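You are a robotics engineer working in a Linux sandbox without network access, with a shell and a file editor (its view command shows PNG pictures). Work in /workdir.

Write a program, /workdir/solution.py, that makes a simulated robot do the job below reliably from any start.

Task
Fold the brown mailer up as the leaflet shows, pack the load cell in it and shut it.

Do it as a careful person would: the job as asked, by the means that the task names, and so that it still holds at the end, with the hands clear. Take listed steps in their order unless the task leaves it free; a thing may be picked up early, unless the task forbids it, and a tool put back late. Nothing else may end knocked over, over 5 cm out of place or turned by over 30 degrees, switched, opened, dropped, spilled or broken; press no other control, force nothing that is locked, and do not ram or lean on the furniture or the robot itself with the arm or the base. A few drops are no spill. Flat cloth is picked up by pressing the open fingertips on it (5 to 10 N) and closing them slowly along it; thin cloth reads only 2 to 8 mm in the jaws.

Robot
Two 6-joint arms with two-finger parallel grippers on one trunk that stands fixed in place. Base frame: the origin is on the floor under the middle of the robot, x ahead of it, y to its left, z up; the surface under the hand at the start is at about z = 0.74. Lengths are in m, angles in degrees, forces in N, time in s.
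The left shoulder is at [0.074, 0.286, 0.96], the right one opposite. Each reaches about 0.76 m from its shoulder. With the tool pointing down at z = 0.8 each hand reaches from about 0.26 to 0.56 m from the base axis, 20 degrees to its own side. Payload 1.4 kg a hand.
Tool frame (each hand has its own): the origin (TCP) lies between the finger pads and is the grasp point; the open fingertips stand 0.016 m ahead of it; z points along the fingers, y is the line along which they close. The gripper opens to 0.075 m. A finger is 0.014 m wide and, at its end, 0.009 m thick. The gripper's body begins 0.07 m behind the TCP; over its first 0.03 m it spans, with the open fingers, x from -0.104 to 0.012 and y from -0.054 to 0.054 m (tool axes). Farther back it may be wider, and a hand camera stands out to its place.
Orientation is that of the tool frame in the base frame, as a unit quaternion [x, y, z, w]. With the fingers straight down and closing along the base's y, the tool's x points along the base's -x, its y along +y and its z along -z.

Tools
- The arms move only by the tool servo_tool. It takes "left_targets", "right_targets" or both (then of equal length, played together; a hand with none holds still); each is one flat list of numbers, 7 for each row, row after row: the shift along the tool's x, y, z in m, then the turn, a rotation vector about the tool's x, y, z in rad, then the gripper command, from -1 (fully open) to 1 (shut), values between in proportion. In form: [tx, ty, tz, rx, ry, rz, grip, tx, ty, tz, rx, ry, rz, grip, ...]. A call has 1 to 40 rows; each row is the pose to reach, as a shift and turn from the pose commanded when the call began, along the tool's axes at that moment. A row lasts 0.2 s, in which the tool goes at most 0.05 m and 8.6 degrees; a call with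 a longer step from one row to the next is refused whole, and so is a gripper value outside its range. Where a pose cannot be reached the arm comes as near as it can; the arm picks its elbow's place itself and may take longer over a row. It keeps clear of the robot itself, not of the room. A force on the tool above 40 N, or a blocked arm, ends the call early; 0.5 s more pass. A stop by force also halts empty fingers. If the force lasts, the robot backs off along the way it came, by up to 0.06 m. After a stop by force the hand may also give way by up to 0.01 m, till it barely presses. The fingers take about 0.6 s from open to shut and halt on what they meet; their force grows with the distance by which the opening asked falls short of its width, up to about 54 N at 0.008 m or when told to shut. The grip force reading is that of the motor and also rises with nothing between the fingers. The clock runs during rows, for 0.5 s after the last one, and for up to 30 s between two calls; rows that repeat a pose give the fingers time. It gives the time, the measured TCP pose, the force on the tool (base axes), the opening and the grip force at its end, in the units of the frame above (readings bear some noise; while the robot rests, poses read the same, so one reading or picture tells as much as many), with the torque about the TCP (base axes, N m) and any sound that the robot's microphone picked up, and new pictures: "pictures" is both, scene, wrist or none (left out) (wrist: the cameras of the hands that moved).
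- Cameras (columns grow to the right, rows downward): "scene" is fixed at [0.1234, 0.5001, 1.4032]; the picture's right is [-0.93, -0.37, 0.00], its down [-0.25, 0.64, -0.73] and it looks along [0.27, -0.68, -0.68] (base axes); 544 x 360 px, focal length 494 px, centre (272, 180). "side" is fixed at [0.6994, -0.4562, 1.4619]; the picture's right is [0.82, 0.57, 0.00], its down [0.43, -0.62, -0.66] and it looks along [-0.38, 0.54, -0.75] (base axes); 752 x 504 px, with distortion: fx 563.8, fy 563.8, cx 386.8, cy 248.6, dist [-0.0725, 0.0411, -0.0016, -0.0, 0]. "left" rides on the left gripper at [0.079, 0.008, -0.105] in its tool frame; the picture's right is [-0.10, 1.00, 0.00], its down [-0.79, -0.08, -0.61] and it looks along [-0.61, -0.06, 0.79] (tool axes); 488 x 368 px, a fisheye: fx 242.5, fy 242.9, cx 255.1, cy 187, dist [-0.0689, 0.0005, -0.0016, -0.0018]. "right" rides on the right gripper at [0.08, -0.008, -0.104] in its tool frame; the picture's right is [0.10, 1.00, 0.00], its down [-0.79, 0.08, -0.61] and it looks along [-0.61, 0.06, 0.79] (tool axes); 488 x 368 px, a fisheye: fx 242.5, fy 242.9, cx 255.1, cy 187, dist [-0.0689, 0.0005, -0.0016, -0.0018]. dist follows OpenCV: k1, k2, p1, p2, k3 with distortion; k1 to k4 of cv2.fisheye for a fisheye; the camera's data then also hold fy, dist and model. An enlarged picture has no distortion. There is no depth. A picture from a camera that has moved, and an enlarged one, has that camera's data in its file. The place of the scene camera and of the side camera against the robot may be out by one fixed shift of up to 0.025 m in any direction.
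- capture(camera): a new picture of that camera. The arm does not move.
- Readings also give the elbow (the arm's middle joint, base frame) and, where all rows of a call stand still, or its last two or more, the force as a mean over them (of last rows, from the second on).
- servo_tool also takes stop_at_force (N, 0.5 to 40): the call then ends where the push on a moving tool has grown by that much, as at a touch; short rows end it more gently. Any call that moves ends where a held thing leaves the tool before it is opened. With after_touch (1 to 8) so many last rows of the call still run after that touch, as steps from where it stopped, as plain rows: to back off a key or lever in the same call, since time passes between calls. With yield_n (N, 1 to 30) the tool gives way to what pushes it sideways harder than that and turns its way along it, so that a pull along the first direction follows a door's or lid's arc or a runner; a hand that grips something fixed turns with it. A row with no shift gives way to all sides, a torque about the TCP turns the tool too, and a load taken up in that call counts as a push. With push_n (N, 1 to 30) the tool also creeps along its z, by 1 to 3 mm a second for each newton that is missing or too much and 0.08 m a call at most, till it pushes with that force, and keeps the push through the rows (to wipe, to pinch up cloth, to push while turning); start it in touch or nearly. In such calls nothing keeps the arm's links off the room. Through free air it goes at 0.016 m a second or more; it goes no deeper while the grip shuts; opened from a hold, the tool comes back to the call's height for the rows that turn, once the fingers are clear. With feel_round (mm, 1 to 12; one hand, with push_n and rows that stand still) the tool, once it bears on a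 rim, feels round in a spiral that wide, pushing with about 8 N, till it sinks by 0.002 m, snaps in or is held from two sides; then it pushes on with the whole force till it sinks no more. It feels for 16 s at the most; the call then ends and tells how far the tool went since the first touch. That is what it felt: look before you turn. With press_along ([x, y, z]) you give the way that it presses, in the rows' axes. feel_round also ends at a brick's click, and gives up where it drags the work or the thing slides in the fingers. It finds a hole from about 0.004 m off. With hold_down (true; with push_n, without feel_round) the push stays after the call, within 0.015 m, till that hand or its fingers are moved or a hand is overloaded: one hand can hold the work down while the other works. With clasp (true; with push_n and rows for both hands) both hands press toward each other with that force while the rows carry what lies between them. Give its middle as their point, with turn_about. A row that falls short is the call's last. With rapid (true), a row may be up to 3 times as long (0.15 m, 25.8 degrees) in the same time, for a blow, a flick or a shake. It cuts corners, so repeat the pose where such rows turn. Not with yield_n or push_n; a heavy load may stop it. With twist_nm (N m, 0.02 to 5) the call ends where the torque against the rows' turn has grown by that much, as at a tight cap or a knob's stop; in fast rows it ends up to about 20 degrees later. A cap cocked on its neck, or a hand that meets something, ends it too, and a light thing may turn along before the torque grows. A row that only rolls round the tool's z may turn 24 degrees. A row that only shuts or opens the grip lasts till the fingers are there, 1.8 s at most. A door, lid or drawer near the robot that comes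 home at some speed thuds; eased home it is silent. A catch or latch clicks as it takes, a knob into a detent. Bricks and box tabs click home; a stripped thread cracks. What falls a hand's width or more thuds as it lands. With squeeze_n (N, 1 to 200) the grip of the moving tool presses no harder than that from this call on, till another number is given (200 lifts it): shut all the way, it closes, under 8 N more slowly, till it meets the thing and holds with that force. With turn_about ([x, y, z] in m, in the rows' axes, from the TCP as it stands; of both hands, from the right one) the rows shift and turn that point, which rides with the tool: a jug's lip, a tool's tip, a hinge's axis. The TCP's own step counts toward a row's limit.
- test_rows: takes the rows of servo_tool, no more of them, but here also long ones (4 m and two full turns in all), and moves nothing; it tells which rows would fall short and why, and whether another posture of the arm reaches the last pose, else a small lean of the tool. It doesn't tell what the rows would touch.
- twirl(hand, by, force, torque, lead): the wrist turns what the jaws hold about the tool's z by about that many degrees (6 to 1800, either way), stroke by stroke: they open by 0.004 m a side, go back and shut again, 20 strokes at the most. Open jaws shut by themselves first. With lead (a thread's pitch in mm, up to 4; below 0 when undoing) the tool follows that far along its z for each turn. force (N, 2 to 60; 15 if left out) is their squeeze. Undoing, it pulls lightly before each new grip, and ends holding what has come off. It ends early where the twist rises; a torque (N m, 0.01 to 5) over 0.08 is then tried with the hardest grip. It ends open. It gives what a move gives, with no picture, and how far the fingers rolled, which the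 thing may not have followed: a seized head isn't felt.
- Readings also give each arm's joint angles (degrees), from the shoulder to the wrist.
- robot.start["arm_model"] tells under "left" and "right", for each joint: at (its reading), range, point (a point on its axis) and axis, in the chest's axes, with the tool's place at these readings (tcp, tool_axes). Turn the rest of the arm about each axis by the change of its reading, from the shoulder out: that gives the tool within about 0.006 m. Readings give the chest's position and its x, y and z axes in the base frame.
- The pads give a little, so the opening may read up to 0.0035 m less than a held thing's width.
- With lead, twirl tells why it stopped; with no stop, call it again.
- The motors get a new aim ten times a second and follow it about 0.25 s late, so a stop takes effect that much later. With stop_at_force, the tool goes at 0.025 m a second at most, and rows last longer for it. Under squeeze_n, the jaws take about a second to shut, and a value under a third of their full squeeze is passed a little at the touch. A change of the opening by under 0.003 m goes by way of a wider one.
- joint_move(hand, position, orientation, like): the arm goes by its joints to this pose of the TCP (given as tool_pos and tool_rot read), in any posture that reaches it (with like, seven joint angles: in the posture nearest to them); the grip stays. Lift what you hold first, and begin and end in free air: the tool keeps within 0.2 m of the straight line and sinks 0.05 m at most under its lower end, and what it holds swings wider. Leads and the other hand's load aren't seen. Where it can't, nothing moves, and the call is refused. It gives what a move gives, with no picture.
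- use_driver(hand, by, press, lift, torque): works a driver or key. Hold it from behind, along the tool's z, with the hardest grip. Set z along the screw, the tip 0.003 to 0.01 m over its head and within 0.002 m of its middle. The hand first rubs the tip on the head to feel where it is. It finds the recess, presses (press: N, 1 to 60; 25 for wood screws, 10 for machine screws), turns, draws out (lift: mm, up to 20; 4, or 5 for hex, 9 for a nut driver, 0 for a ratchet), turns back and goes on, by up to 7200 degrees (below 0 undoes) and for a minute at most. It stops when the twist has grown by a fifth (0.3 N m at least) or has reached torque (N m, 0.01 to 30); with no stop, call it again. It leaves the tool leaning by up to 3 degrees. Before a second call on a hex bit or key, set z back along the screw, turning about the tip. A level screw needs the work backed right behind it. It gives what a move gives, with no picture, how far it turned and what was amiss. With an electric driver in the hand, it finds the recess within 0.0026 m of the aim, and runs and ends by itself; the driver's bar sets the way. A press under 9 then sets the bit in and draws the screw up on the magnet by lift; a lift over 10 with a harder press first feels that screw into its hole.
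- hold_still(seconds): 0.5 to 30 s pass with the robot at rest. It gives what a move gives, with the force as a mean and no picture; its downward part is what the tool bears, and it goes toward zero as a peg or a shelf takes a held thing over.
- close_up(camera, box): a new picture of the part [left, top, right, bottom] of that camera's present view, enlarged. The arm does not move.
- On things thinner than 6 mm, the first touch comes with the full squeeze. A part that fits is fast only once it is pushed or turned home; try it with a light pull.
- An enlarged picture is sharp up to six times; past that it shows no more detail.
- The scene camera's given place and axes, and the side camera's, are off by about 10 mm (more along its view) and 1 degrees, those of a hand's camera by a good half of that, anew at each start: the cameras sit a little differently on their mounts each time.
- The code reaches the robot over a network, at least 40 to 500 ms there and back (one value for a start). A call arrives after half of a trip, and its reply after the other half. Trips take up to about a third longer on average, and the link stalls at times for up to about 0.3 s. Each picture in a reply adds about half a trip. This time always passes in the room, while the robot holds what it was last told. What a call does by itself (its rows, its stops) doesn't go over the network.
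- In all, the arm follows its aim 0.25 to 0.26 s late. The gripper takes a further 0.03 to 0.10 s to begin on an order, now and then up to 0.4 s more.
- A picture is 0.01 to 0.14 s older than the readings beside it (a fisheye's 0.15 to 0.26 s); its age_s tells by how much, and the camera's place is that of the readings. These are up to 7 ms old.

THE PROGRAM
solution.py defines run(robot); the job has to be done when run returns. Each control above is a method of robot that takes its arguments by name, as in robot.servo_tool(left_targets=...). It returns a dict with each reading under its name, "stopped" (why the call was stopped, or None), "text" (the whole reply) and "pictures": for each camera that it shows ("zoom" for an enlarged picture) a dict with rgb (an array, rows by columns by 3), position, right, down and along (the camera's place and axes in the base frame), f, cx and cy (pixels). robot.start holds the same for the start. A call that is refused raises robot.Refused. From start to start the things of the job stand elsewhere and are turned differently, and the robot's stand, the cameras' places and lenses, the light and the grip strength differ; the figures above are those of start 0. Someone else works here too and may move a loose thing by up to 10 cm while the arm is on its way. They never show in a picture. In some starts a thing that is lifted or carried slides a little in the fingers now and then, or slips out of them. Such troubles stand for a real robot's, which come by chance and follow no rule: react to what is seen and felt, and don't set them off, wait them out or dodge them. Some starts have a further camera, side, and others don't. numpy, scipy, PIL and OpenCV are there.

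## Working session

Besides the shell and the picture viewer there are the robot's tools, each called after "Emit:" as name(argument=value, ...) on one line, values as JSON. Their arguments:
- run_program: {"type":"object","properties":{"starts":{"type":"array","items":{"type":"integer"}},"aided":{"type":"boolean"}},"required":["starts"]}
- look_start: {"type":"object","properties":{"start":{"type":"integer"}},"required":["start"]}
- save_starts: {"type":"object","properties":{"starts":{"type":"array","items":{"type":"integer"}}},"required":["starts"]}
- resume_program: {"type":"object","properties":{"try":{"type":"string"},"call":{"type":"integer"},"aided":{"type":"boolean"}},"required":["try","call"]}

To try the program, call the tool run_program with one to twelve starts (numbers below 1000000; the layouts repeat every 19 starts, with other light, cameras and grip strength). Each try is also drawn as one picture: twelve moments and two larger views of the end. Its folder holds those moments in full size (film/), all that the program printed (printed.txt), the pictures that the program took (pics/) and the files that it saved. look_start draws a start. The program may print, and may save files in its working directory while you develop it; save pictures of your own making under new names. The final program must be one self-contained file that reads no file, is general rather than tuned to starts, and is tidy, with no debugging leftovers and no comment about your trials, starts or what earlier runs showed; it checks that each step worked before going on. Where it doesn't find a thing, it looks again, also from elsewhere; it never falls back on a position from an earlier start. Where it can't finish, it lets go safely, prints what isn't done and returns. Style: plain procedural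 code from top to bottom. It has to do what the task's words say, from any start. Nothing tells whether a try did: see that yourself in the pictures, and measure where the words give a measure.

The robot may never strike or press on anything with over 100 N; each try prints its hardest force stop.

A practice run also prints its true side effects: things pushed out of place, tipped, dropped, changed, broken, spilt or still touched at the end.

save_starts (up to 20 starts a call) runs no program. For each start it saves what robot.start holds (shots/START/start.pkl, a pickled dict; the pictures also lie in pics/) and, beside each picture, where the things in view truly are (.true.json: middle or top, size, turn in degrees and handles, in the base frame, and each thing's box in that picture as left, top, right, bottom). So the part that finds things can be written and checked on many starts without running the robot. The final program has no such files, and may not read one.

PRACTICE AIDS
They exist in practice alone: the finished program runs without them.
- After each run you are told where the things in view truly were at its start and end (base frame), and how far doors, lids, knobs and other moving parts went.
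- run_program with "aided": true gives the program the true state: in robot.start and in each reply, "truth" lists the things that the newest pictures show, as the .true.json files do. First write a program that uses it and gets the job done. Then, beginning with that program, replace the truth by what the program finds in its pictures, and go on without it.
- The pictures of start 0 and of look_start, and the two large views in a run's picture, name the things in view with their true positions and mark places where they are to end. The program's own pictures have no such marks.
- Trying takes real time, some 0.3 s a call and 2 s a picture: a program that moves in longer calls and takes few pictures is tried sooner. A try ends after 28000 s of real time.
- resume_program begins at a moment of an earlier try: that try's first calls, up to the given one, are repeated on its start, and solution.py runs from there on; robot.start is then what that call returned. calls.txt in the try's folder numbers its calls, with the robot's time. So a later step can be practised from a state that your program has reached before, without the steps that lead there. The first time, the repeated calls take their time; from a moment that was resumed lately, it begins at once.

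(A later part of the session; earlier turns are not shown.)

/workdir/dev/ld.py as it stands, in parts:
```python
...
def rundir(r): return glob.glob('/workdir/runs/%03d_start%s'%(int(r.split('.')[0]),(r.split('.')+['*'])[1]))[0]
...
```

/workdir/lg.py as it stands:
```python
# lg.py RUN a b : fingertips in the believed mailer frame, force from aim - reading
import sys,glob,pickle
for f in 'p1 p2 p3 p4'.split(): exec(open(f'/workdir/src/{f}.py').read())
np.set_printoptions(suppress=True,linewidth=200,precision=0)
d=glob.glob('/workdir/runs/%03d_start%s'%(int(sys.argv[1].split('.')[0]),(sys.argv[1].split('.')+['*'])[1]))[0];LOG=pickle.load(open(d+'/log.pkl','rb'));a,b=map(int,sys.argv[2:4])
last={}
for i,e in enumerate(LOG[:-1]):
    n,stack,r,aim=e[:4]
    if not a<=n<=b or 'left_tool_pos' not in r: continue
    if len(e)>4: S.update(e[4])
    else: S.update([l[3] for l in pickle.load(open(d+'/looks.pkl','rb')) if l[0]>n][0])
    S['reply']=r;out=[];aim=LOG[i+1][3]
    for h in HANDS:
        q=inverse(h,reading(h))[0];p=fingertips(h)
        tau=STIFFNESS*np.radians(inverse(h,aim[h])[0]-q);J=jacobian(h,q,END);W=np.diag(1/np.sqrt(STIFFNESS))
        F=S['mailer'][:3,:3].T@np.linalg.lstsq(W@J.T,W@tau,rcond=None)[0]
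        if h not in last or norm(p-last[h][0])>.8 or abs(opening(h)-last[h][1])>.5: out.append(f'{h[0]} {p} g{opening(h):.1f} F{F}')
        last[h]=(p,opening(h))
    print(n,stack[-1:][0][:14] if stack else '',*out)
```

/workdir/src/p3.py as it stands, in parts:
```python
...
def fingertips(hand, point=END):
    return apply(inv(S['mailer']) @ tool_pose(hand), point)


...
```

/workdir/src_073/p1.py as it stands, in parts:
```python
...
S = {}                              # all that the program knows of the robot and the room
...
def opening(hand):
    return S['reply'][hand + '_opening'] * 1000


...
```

```bash
cd /workdir; python3 lg.py 73.5 283 330 | cut -c1-150; python3 lg.py 73.10 232 256 | cut -c1-150
```

```text
283 tuck_side l [-56.  -2.  14.] g37.5 F[-0. -0. -0.] r [ 34. -44.  28.] g2.8 F[-0. -1. -1.]
284 seat_with_lid_ l [-66.  -1.  15.] g22.0 F[0. 0. 0.] r [ 34. -42.  30.] g2.8 F[-0. -1. -2.]
285 set_aim
286 set_aim r [ 34. -43.  29.] g2.8 F[-0. -1. -2.]
287 seat_with_lid_
288 let_go r [ 33. -43.  30.] g2.8 F[ 0. -1.  1.]
289 let_go r [ 31. -43.  32.] g21.5 F[ 0. -0.  1.]
290 let_go r [ 79. -46. 169.] g21.5 F[ 1. -0.  1.]
291 seat_with_lid_ r [127.  91. 148.] g73.6 F[-0.  0. -0.]
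292 seat_with_lid_ r [ 38.  91. 130.] g73.6 F[-1.  0. -1.]
293 seat_with_lid_ r [ 41.  33. 145.] g73.7 F[-0. -2.  0.]
294 seat_with_lid_ l [-67.  -1.  15.] g18.2 F[-0. -0.  0.] r [ 37.  27. 144.] g73.7 F[ 1. -1.  1.]
295 seat_with_lid_ l [-67.   0.  15.] g14.0 F[-0. -0.  0.] r [ 38.  28. 144.] g73.7 F[ 1. -2.  1.]
296 set_aim
297 set_aim r [ 37.  26. 144.] g73.7 F[ 0. -1.  0.]
298 seat_with_lid_ l [-67.   0.  15.] g14.4 F[-0. -0.  0.] r [ 37.  26. 143.] g73.7 F[ 1. -1.  1.]
299 seat_with_lid_ l [-65.  -0.  15.] g14.7 F[-1.  0.  0.] r [ 41.  -8. 141.] g73.8 F[ 2. -3.  1.]
300 seat_tab l [-65.  -1.  15.] g15.8 F[-1.  0.  0.] r [ 43.  -4. 141.] g73.7 F[ 2. -4.  2.]
301 set_aim l [-67.  -1.  15.] g11.8 F[-0.  0.  0.]
302 set_aim l [-68.  -1.  15.] g12.4 F[-0.  0.  0.] r [ 41.  -9. 141.] g73.8 F[ 1. -3.  1.]
303 seat_tab
304 seat_tab l [-67.  -1.  15.] g8.6 F[-0.  0. -0.]
305 seat_tab l [-67.  -2.  14.] g8.6 F[-0. -0. -5.]
306 seat_tab l [-60.  -5.  14.] g9.2 F[-2.  2. -8.] r [ 45.  -3. 142.] g73.9 F[ 1. -3.  1.]
307 seat_tab l [-55.  -6.  13.] g9.6 F[ -3.   4. -10.] r [ 47.   1. 142.] g73.9 F[ 0. -4.  1.]
308 seat_tab l [-54.  -5.  13.] g11.9 F[-3.  4. -9.] r [ 48.   3. 142.] g74.0 F[ 0. -4.  1.]
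309 seat_tab l [-55.  -6.  13.] g12.9 F[ -3.   5. -11.]
310 seat_tab l [-62.  -7.  10.] g9.5 F[-1. -0. -7.] r [ 40.  -9. 143.] g73.4 F[ 1. -3.  1.]
311 seat_tab l [-62.  -7.  11.] g9.5 F[-1.  0. -3.]
312 seat_with_lid_ l [-63.  -6.  11.] g9.5 F[-1.  0. -3.] r [ 37.  43. 148.] g73.8 F[-1.  1. -1.]
313 seat_with_lid_ r [126.  45. 162.] g73.8 F[ 2. -1.  2.]
314 snapshot r [ 94. -32. 124.] g73.8 F[-0.  0. -1.]
316 snapshot r [ 53. -59. 140.] g73.8 F[-1.  1. -1.]
318 grip_wall l [-75.  -8.  11.] g9.5 F[-1.  1. -3.] r [ 70. -76. 108.] g29.7 F[ 1. -1.  2.]
319 grip_wall r [ 56. -71.  60.] g29.7 F[-2.  1. -1.]
320 grip_wall r [ 32. -63.  34.] g29.7 F[-2.  1. -2.]
321 pinch_shut l [-77.  -8.  11.] g9.6 F[-1.  0. -3.] r [ 31. -63.  34.] g2.4 F[-2.  1. -2.]
322 hold_front l [-84.   5.  18.] g9.6 F[ 1. -1. -2.] r [ 26. -35.  41.] g3.0 F[ 1.  0. -3.]
323 hold_front l [-84.   3.  17.] g9.5 F[ 1. -1. -2.] r [ 25. -42.  39.] g2.1 F[ 3. -1. -1.]
324 leave_side l [-74.  -1.  15.] g25.4 F[ 1.  2. -3.] r [ 27. -43.  37.] g2.1 F[ 2. -1. -1.]
325 leave_side l [-74. -12.  61.] g25.4 F[ 1. -0.  1.]
326 leave_side l [-113.  -31.  120.] g25.4 F[ 1. -1.  2.]
327 snapshot l [-76. -60. 125.] g74.4 F[ 2.  1. -2.]
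329 snapshot l [-56. -89. 180.] g74.4 F[ 1.  0. -1.] r [ 28. -44.  36.] g2.1 F[ 2. -1. -1.]
232 seat_with_lid_ l [-64.  -2.  15.] g22.6 F[-0.  1. -1.] r [ 32. -44.  38.] g2.1 F[-1.  0. -4.]
233 let_go r [ 31. -44.  39.] g2.1 F[-1.  0. -1.]
234 let_go r [ 31. -44.  39.] g22.5 F[-1.  0. -1.]
235 let_go r [ 83. -46. 170.] g22.5 F[ 1. -0.  1.]
236 seat_with_lid_ r [127.  88. 147.] g74.5 F[-0.  0. -0.]
237 seat_with_lid_ r [ 40.  92. 129.] g74.5 F[-1.  1. -1.]
238 seat_with_lid_ r [ 40.  40. 146.] g74.6 F[-0. -2.  0.]
239 seat_with_lid_ l [-65.  -0.  16.] g17.9 F[-0.  1. -1.]
240 seat_with_lid_ l [-68.   1.  16.] g14.6 F[-0.  0. -0.] r [ 39.  39. 146.] g74.5 F[ 0. -2.  1.]
241 seat_with_lid_ l [-66.  -0.  16.] g14.9 F[-0.  1. -1.] r [ 40.  -5. 143.] g74.6 F[ 1. -2.  1.]
242 seat_tab l [-68.  -0.  16.] g11.9 F[-0.  1. -1.]
243 seat_tab l [-68.   0.  16.] g8.6 F[-0.  0. -1.]
244 seat_tab l [-68.  -1.  16.] g8.6 F[-0. -0. -5.]
245 seat_tab l [-60.  -4.  15.] g8.8 F[-2.  2. -7.] r [ 44.   1. 143.] g74.9 F[ 1. -3.  2.]
246 seat_tab l [-55.  -3.  17.] g9.4 F[-2.  2. -8.] r [ 48.   6. 142.] g75.2 F[-0. -4.  2.]
247 seat_tab l [-52.  -1.  17.] g10.9 F[-3.  2. -7.] r [ 51.  11. 143.] g74.5 F[-0. -5.  2.]
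248 seat_tab l [-53.  -1.  16.] g12.9 F[-3.  2. -7.] r [ 50.  10. 143.] g74.5 F[-0. -5.  2.]
249 seat_tab l [-62.  -4.  13.] g9.4 F[-2. -1. -6.] r [ 39.  -3. 145.] g74.4 F[ 2. -3.  1.]
250 seat_tab l [-62.  -7.  13.] g10.6 F[-1.  1. -9.] r [ 40.  -3. 144.] g74.8 F[ 1. -3.  1.]
251 seat_tab l [-65.  -5.  13.] g9.2 F[-1.  0. -2.] r [ 39.  -4. 145.] g74.5 F[ 2. -3.  1.]
252 seat_with_lid_ r [ 38.  51. 145.] g74.5 F[-1.  0. -1.]
253 seat_with_lid_ r [127.  53. 162.] g74.5 F[ 1. -1.  1.]
254 snapshot r [ 97. -38. 124.] g74.5 F[ 0. -1.  1.]
256 grip_wall l [-68.  -4.  13.] g9.2 F[-1.  0. -2.] r [ 70. -76. 109.] g29.9 F[ 1. -1.  2.]
```

```bash
cd /workdir; for r in "78.0 250 262 L" "78.0 281 289 R" "78.12 228 243 L" "78.12 283 295 R" "73.10 281 289 R"; do set -- $r; echo "-- $r"; python3 - $1 $2 $3 $4 <<'E'
import sys
exec(open('dev/ld.py').read())
LOG=pickle.load(open(rundir(sys.argv[1])+'/log.pkl','rb'));a,b=map(int,sys.argv[2:4]);h='left' if sys.argv[4]=='L' else 'right'
for e in LOG:
    if a<=e[0]<=b and 'left_tool_pos' in e[2]:
        r=e[2];S.update(e[4]);S['reply']=r;T={t['name']:t for t in r.get('truth') or []}
        g=lambda n:T.get('brown mailer '+n,{}).get('now',-99)
        m=T.get('brown mailer',{})
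        print(e[0],e[1][-1][:10],fingertips(h),'g%.1f'%opening(h),'o/t/i',*['%.1f'%g(h+' '+n) for n in('outer wall','wall top','inner wall')],'f/b %.0f %.0f'%(g('front wall'),g('back wall')),np.array(m.get('centre',[0]))*1000,m.get('yaw'),m.get('tilt'),r.get('heard') or '')
E
done
```

```text
-- 78.0 250 262 L
250 lift_side [-204.   -4.   13.] g0.0 o/t/i 0.9 1.2 1.0 f/b 87 63 [435.  47. 758.] -87.0 12 
251 lift_side [-159.   -7.   14.] g0.0 o/t/i 0.9 1.2 1.0 f/b 87 63 [435.  47. 758.] -87.0 12 
252 lift_side [-159.  -12.   21.] g0.0 o/t/i 16.7 7.6 6.4 f/b 89 63 [434.  45. 742.] -87.0 0 
253 lift_side [-93.  -7.  82.] g0.0 o/t/i 70.4 14.8 6.7 f/b 89 63 [434.  45. 742.] -87.0 0 
254 tuck_side [-61.   1.  22.] g49.5 o/t/i 87.4 95.2 32.3 f/b 89 63 [434.  45. 742.] -87.0 0 
255 tuck_side [-57.  -5.  13.] g35.7 o/t/i 88.3 96.7 49.9 f/b 89 63 [434.  45. 741.] -87.0 0 
256 seat_tab [-68.  -3.  14.] g13.5 o/t/i 89.2 72.2 101.3 f/b 89 64 [434.  45. 742.] -88.0 0 
257 seat_tab [-71.  -3.  14.] g8.6 o/t/i 89.9 71.0 109.1 f/b 89 64 [435.  45. 742.] -88.0 0 
258 seat_tab [-69.  -5.  13.] g8.6 o/t/i 89.9 71.4 108.7 f/b 90 64 [435.  45. 742.] -88.0 0 
259 seat_tab [-70.  -7.  13.] g11.0 o/t/i 90.5 77.7 102.7 f/b 89 64 [434.  44. 742.] -87.0 0 
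260 seat_tab [-72.  -7.  13.] g14.8 o/t/i 90.5 80.1 100.4 f/b 89 64 [434.  44. 742.] -86.0 0 click
261 seat_tab [-71.  -5.  11.] g9.7 o/t/i 89.6 80.5 99.9 f/b 89 64 [434.  44. 742.] -87.0 0 
262 leave_side [-71.  -1.  12.] g26.7 o/t/i 89.4 80.3 98.7 f/b 89 64 [434.  44. 741.] -87.0 0 
-- 78.0 281 289 R
281 lift_side [94. -6. 80.] g0.0 o/t/i 79.1 2.6 1.8 f/b 89 64 [434.  44. 741.] -87.0 0 
282 tuck_side [63.  3. 22.] g50.1 o/t/i 89.9 97.4 28.0 f/b 89 64 [435.  45. 741.] -87.0 0 
283 tuck_side [58. -4. 16.] g38.4 o/t/i 89.9 97.1 45.2 f/b 89 64 [434.  45. 741.] -87.0 0 
284 seat_tab [69. -2. 16.] g14.3 o/t/i 89.4 73.1 99.2 f/b 89 64 [435.  45. 742.] -87.0 0 
285 seat_tab [69. -2. 16.] g14.3 o/t/i 89.5 72.7 99.5 f/b 89 64 [435.  45. 741.] -87.0 0 
286 seat_tab [71. -4. 15.] g8.6 o/t/i 89.8 74.6 105.7 f/b 89 64 [435.  45. 742.] -87.0 0 
287 seat_tab [72. -6. 14.] g12.0 o/t/i 90.5 80.9 99.6 f/b 89 64 [434.  47. 742.] -88.0 0 click
288 seat_tab [71. -4. 14.] g9.6 o/t/i 89.6 81.0 99.5 f/b 89 64 [435.  47. 742.] -88.0 0 
289 leave_side [68.  1. 17.] g26.4 o/t/i 89.4 80.7 98.3 f/b 89 64 [435.  47. 741.] -88.0 0 
-- 78.12 228 243 L
228 lift_side [-204.   -2.   16.] g0.0 o/t/i 0.9 0.4 0.2 f/b 86 63 [441.  75. 758.] -90.0 12 
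229 lift_side [-160.   -4.   14.] g0.0 o/t/i 0.9 0.4 0.2 f/b 86 63 [441.  75. 758.] -90.0 12 
230 lift_side [-160.  -10.   19.] g0.0 o/t/i 14.2 7.6 6.5 f/b 88 63 [441.  74. 742.] -89.0 0 
231 lift_side [-95.  -6.  81.] g0.0 o/t/i 74.1 8.2 6.4 f/b 87 63 [442.  74. 742.] -89.0 0 
232 tuck_side [-60.   4.  23.] g50.4 o/t/i 90.0 97.5 24.9 f/b 88 63 [442.  74. 741.] -89.0 0 
233 tuck_side [-57.  -3.  15.] g37.9 o/t/i 89.7 96.9 46.1 f/b 88 64 [442.  74. 741.] -89.0 0 
234 seat_tab [-69.  -2.  16.] g16.3 o/t/i 89.5 70.9 105.9 f/b 88 64 [442.  73. 742.] -90.0 0 
235 set_aim [-70.  -0.  16.] g13.3 o/t/i 89.5 70.9 105.8 f/b 88 64 [442.  73. 742.] -90.0 0 
236 set_aim [-70.  -0.  16.] g13.3 o/t/i 89.5 70.7 105.8 f/b 88 64 [442.  73. 742.] -90.0 0 
237 seat_tab [-70.  -0.  17.] g13.3 o/t/i 89.5 70.6 105.7 f/b 88 64 [442.  73. 742.] -90.0 0 
238 seat_tab [-71.  -0.  16.] g8.5 o/t/i 90.2 70.3 109.8 f/b 88 64 [442.  73. 741.] -90.0 0 
239 seat_tab [-70.  -1.  15.] g8.5 o/t/i 90.2 70.3 109.9 f/b 88 64 [442.  73. 741.] -90.0 0 
240 seat_tab [-70.  -4.  15.] g12.2 o/t/i 90.5 78.9 101.5 f/b 88 64 [442.  71. 742.] -89.0 0 
241 seat_tab [-71.  -4.  14.] g14.7 o/t/i 90.5 80.0 100.5 f/b 88 64 [442.  71. 741.] -89.0 0 click
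242 seat_tab [-71.  -3.  13.] g9.3 o/t/i 89.6 80.5 99.9 f/b 88 64 [442.  72. 742.] -89.0 0 
243 leave_side [-70.  -2.  13.] g26.5 o/t/i 89.4 80.2 98.9 f/b 88 64 [441.  72. 741.] -89.0 0 
-- 78.12 283 295 R
283 lift_side [153. -10.  43.] g0.1 o/t/i 39.6 1.1 1.2 f/b 89 64 [441.  72. 741.] -90.0 0 
284 lift_side [95. -8. 80.] g0.1 o/t/i 78.7 2.7 1.9 f/b 89 64 [441.  73. 741.] -90.0 0 
285 tuck_side [63.  1. 21.] g49.9 o/t/i 90.2 97.4 27.6 f/b 89 64 [441.  73. 741.] -90.0 0 
286 tuck_side [57. -3. 15.] g38.0 o/t/i 89.2 96.5 45.6 f/b 89 64 [441.  73. 741.] -90.0 0 
287 seat_tab [71. -1. 16.] g12.7 o/t/i 89.4 71.2 103.4 f/b 89 64 [441.  73. 741.] -90.0 0 
288 set_aim [71. -1. 17.] g12.8 o/t/i 89.5 71.0 103.6 f/b 89 64 [441.  72. 742.] -90.0 0 
289 set_aim [71. -1. 17.] g12.8 o/t/i 89.5 71.0 103.6 f/b 89 64 [441.  72. 741.] -90.0 0 
290 seat_tab [71. -1. 17.] g12.8 o/t/i 89.5 71.0 103.6 f/b 89 64 [441.  72. 741.] -90.0 0 
291 seat_tab [73. -0. 17.] g8.4 o/t/i 90.3 76.7 103.7 f/b 89 64 [442.  72. 741.] -90.0 0 
292 seat_tab [73. -2. 15.] g8.4 o/t/i 90.4 76.6 103.7 f/b 89 64 [442.  72. 741.] -90.0 0 
293 seat_tab [74. -3. 14.] g12.6 o/t/i 90.5 81.0 99.5 f/b 89 64 [442.  72. 741.] -91.0 0 click
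294 seat_tab [71. -2. 16.] g9.5 o/t/i 90.0 80.9 99.5 f/b 89 64 [442.  72. 741.] -90.0 0 
295 leave_side [70. -0. 16.] g26.0 o/t/i 89.4 80.8 98.3 f/b 89 64 [443.  72. 741.] -90.0 0 
-- 73.10 281 289 R
281 lift_side [95. -7. 80.] g0.0 o/t/i 79.4 2.8 2.1 f/b 89 -99 [417. 123. 742.] -87.0 0 
282 tuck_side [64. 11. 23.] g49.6 o/t/i 89.6 98.8 26.9 f/b 89 86 [417. 124. 741.] -87.0 0 
283 tuck_side [62. -1. 15.] g37.3 o/t/i 88.9 97.7 51.4 f/b 89 86 [417. 124. 741.] -87.0 0 
284 seat_tab [70. -0. 16.] g13.7 o/t/i 89.7 71.3 102.3 f/b 89 86 [417. 124. 741.] -87.0 0 
285 seat_tab [72. -0. 17.] g9.1 o/t/i 90.0 79.0 101.5 f/b 89 86 [417. 125. 742.] -87.0 0 
286 seat_tab [72. -1. 15.] g9.1 o/t/i 90.1 79.0 101.5 f/b 89 86 [417. 125. 741.] -87.0 0 
287 seat_tab [73. -4. 16.] g12.7 o/t/i 90.5 80.9 99.6 f/b 89 86 [417. 125. 742.] -88.0 1 click
288 seat_tab [72. -2. 11.] g9.5 o/t/i 90.3 82.1 98.4 f/b 89 86 [417. 125. 742.] -87.0 0 
289 leave_side [72.  0. 12.] g26.5 o/t/i 89.4 81.8 97.2 f/b 89 86 [417. 126. 741.] -87.0 0 
```

```bash
cd /workdir; for s in 0 12 5 10; do python3 - $s <<'E'
import sys
exec(open('dev/ld.py').read())
LOG=pickle.load(open(rundir('78.'+sys.argv[1])+'/log.pkl','rb'));last=0;out=[]
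for e in LOG[:260]:
    r=e[2];T={t['name']:t for t in r.get('truth') or []}
    if 'clock' in r: t=r['clock']
    b=T.get('brown mailer back wall',{}).get('now')
    if b is not None and abs(b-last)>1.4: out.append(f'{e[0]}:{e[1][-1][:8]}@{t:.0f}={b:.0f}');last=b
print(*out);print()
E
done
```

```text
135:crease_b@335=10 136:crease_b@341=103 137:crease_b@348=121 139:crease_b@353=134 141:crease_b@364=78 151:pinch_sh@391=75 152:carry_to@397=72 183:fold_ear@480=66 240:right_ba@618=93 242:right_ba@623=63

115:crease_b@245=11 116:crease_b@250=105 117:crease_b@256=128 119:crease_b@261=136 121:crease_b@271=79 131:pinch_sh@294=77 132:carry_to@300=74 163:fold_ear@376=67 218:right_ba@492=93 220:right_ba@496=63

146:crease_b@313=10 147:crease_b@318=105 148:crease_b@324=129 150:crease_b@330=137 152:crease_b@339=80 162:pinch_sh@362=78 163:carry_to@368=74 194:fold_ear@443=69 216:fold_ear@492=67 249:right_ba@563=93 251:right_ba@567=65

115:crease_b@231=10 116:crease_b@237=104 117:crease_b@243=127 119:crease_b@248=135 121:crease_b@258=79 131:pinch_sh@282=77 132:carry_to@288=73 163:fold_ear@366=69 185:fold_ear@414=66 218:right_ba@485=93 220:right_ba@489=63
```

```bash
cd /workdir; cp -r src src_078; cat dev/sub.py; cat dev/dry2.py; cat dryall.sh
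```

```text
def sub(f,*pairs):
    f='/workdir/src/'+f+'.py';s=open(f).read()
    for a,b in pairs:
        if isinstance(a,tuple): i=s.index(a[0]);a=s[i:s.index(a[1],i)]
        assert s.count(a)==1,(s.count(a),a)
        s=s.replace(a,b)
    open(f,'w').write(s)
import sys,time,traceback
for f in 'p1 p2 p3 p4'.split(): exec(compile(open(f'/workdir/src/{f}.py').read(),f,'exec'))
np.set_printoptions(suppress=True,linewidth=200,precision=0)
L={0:(294,-34,-102,368,-214,0,0),1:(427,62,29,379,-207,100,50),2:(384,-75,-61,345,-251,50,0),3:(433,135,-142,408,-113,50,100),4:(444,128,168,586,2,100,100),5:(508,215,-124,585,-58,150,200),6:(283,232,-118,393,-57,0,150),7:(331,88,-96,330,-127,0,150),8:(351,118,-61,596,8,100,100),9:(247,26,-53,415,-170,0,0),10:(400,43,-73,547,-141,50,100),11:(316,95,161,406,-132,0,50),12:(390,60,-1,379,-176,100,50),13:(402,144,158,577,-107,100,150),14:(245,207,-67,437,-1,0,200),15:(331,99,-65,564,11,50,150),16:(356,103,-56,463,-94,50,100),17:(491,187,132,590,-86,100,200),18:(419,126,-120,665,-32,150,150)}
def arm_balls(h,T):
    q=inverse(h,T)[0];R=rz(SIDE[h]*q[0]);p=shoulder(h)+R@[20,0,0];P=[]
    for a,link in zip(q[1:4],LINKS): R=R@ry(a);p=p+R@link;P.append(p)
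    return np.array([*np.linspace(P[0],P[1],7),P[2]+R@[-65,0,0],P[2]+R@[-50,0,-45]])
def dense(T,gap):
    c=hand_corners(T,gap);return ((c[:,:,None]+c[:,None])/2)[:,np.triu_indices(8)[0],np.triu_indices(8)[1]].reshape(-1,3)
class Fake:
    class Refused(Exception): pass
    def __init__(s,lay):
        s.T={h:pose([280,-SIDE[h]*200,970],lean(180,0,0)) for h in HANDS};s.g={h:75 for h in HANDS};s.lay=lay;s.worst={};s.n=0;s.rows=0
    def r(s):
        r={'stopped':None,'clock':0,'pictures':{h:None for h in HANDS}}
        for h in HANDS:
            r[h+'_tool_pos']=s.T[h][:3,3]/1000;r[h+'_tool_rot']=Rotation.from_matrix(s.T[h][:3,:3]).as_quat();r[h+'_opening']=s.g[h]/1000
            if s.g[h]<.1:
                st=s.stack();r[h+'_opening']=(52 if 'carry_cell' in st else 9 if 'seat_tab' in st else 5 if 'fold_wing' in st else 2)/1000
        if 'seat_tab' in s.stack(): r['heard']='click'
        return r
    def stack(s): return [f.name for f in traceback.extract_stack() if f.filename in('p3','p4') and f.name not in('play','move','move_both','attempt','<lambda>')]
    def rec(s,n,v,h):
        if v<s.worst.get(n,(1e9,))[0]: s.worst[n]=(v,h[0]+':'+'/'.join(s.stack()[-3:])+':'+str([f.lineno for f in traceback.extract_stack() if f.filename=='p4'][-1:]))
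    def servo_tool(s,**k):
        rows={h:np.reshape(k[h+'_targets'],(-1,7)) for h in HANDS if h+'_targets' in k};A=dict(s.T);dx,dy=s.lay[5:];s.n+=1
        for i in range(len(list(rows.values())[0])):
            s.rows+=1
            for h,R in rows.items():
                T=A[h]@pose(R[i,:3]*1000,spin(np.degrees(R[i,3:6])));D=inv(s.T[h])@T
                assert norm(D[:3,3])<49.9 and norm(spin_of(D[:3,:3]))<8.55,(D,s.stack())
                same=np.allclose(T,s.T[h]);s.T[h]=T;s.g[h]=37.5*(1-R[i,6])
                if same: continue
                P=dense(T,s.g[h]);B=arm_balls(h,T);o=OTHER[h];OB=arm_balls(o,s.T[o])
                s.rec('reach',inverse(h,T)[1],h)
                s.rec('deck',min(box_distance(P,*DECK),box_distance(B,*DECK)-42),h)
                neck=np.array([[385+dx,-477+dy,822],[415+dx,-337+dy,748]]),np.array([[30,30,83],[24,24,8]])
                s.rec('neck',min(box_distance(P,*neck),box_distance(B,*neck)-42),h)
                s.rec('leaflet',(620+dx+.3*(P[:,2]-740)-P[:,0]).min(),h)
                s.rec('hands',min(box_distance(apply(inv(s.T[o]),P),*hand_boxes(s.g[o])),box_distance(apply(inv(T),dense(s.T[o],s.g[o])),*hand_boxes(s.g[h])),box_distance(apply(inv(s.T[o]),B),*hand_boxes(75))-42,box_distance(apply(inv(T),OB),*hand_boxes(75))-42,norm(B[:,None]-OB,axis=2).min()-84),h)
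                st=s.stack()
                if 'carry_cell' not in st and 'cell' in S: s.rec('cell',box_distance(P,np.array([[*S['cell'],758]]),np.array([[26,26,18]])) if 'shut_lid' not in st and 'square_front' not in st else 99,h)
                if (st[-1]=='travel' or st[-1]=='carry_cell' and T[2,3]>790) and S['mailer'] is not None:
                    C=place_points(placed_panels(S['mailer'],S['angles']),COARSE_RIM[0],COARSE_RIM[2]);s.rec('card',box_distance(apply(inv(T),C),*hand_boxes(s.g[h])),h)
        return s.r()
    def capture(s,**k): return s.r()
    def hold_still(s,**k): return s.r()
    def joint_move(s,hand,position,orientation): s.T[hand]=pose(np.array(position)*1000,Rotation.from_quat(orientation).as_matrix());return s.r()
make_view=lambda h,p:{'hand':h}
def rough_fit(v,f,a,*_):
    a=dict(a)
    if 30<a['front']<40: a['front']=36
    if a['back']==85: a['back']=92
    return a['outerL']+a['outerR'],f,a
fine_fit=lambda v,f,a,*_,**k:(f,a,1)
find_disc=lambda *a:(S['cell'],1)
find_blank=lambda v:(S['mailer'],1)
camera_pose=lambda v:np.eye(4)
solve_calibration=lambda s:(S['mailer'],S['offsets'],S['mounts'],0)
find_work_area=lambda v:S['area']
NOTES=[]
def spy(name,f):
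    g=globals()[name]
    def w(*a,**k):
        out=g(*a,**k);NOTES.append(f(a,out));return out
    globals()[name]=w
spy('slide_within_reach',lambda a,o:'slide');spy('wedge_edge',lambda a,o:f'wedge{a[0][0]}');spy('lever_wall',lambda a,o:'lev');spy('carry_cell',lambda a,o:'cell')
spy('grip_wall',lambda a,o:f'grip{a[0][0]}{a[1][2]}/{a[2]:.0f}' if abs(a[1][2])!=48 else '')
_cmd=command;NUD={}
def command(hand,k):
    T=_cmd(hand,k);a=norm(spin_of(T[:3,:3].T@forward(hand,joints_for(hand,k)[0])[:3,:3])) if joints_for(hand,k)[1]<=2 else 0
    if a>3:
        f=[f for f in traceback.extract_stack() if f.filename=='p4'][-1];n=f'{hand[0]}:{f.name}:{f.lineno}';NUD[n]=max(NUD.get(n,0),round(a))
    return T
def dry(i,lay):
    NUD.clear()
    R=Fake(lay);x,y,yaw,cx,cy,dx,dy=lay;S.clear();NOTES.clear();t0=time.time()
    S.update(robot=R,reply=R.r(),mailer=on_table(x,y,yaw),angles=dict.fromkeys(PANELS,0),unsure={},maybe=(),clicked=False,holds={},aim=dict(R.T),gap=dict(R.g),offsets={h:np.zeros(6) for h in HANDS},cell=np.array([cx,cy]),area=dict(near=160+dx,far=620+dx,left=222+dy,tape=-250+dy))
    S['mounts']={h:pose([79,0,-105]) for h in HANDS}
    for name,step in STEPS:
        try: step()
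        except Trouble as e: NOTES.append(f'\n   FAIL {name}: {e} '+'/'.join(f'{f.name}:{f.lineno}' for f in traceback.extract_tb(e.__traceback__)[1:]));break
    print(i,planar(S['mailer']),R.n,'calls',R.rows,'rows','%.0fs'%(time.time()-t0),*[n for n in NOTES if n])
    print('    ',*[f'{n}={v:.0f}({w})' for n,(v,w) in R.worst.items() if v<(2 if n=='reach' else 12)],*[f'{n}~{a}' for n,a in NUD.items()],flush=True)
if __name__=='__main__':
    for i in [int(a) for a in sys.argv[1:]] or L: dry(i,L[i])
export OMP_NUM_THREADS=1 OPENBLAS_NUM_THREADS=1
(timeout 570 python3 dev/dry2.py 10 0 1 2 3 4 5 6 7 8 > /tmp/a.txt 2>&1 ) & timeout 570 python3 dev/dry2.py 9 11 12 13 14 15 16 17 18 >/tmp/b.txt 2>&1; wait; cat /tmp/a.txt /tmp/b.txt
```

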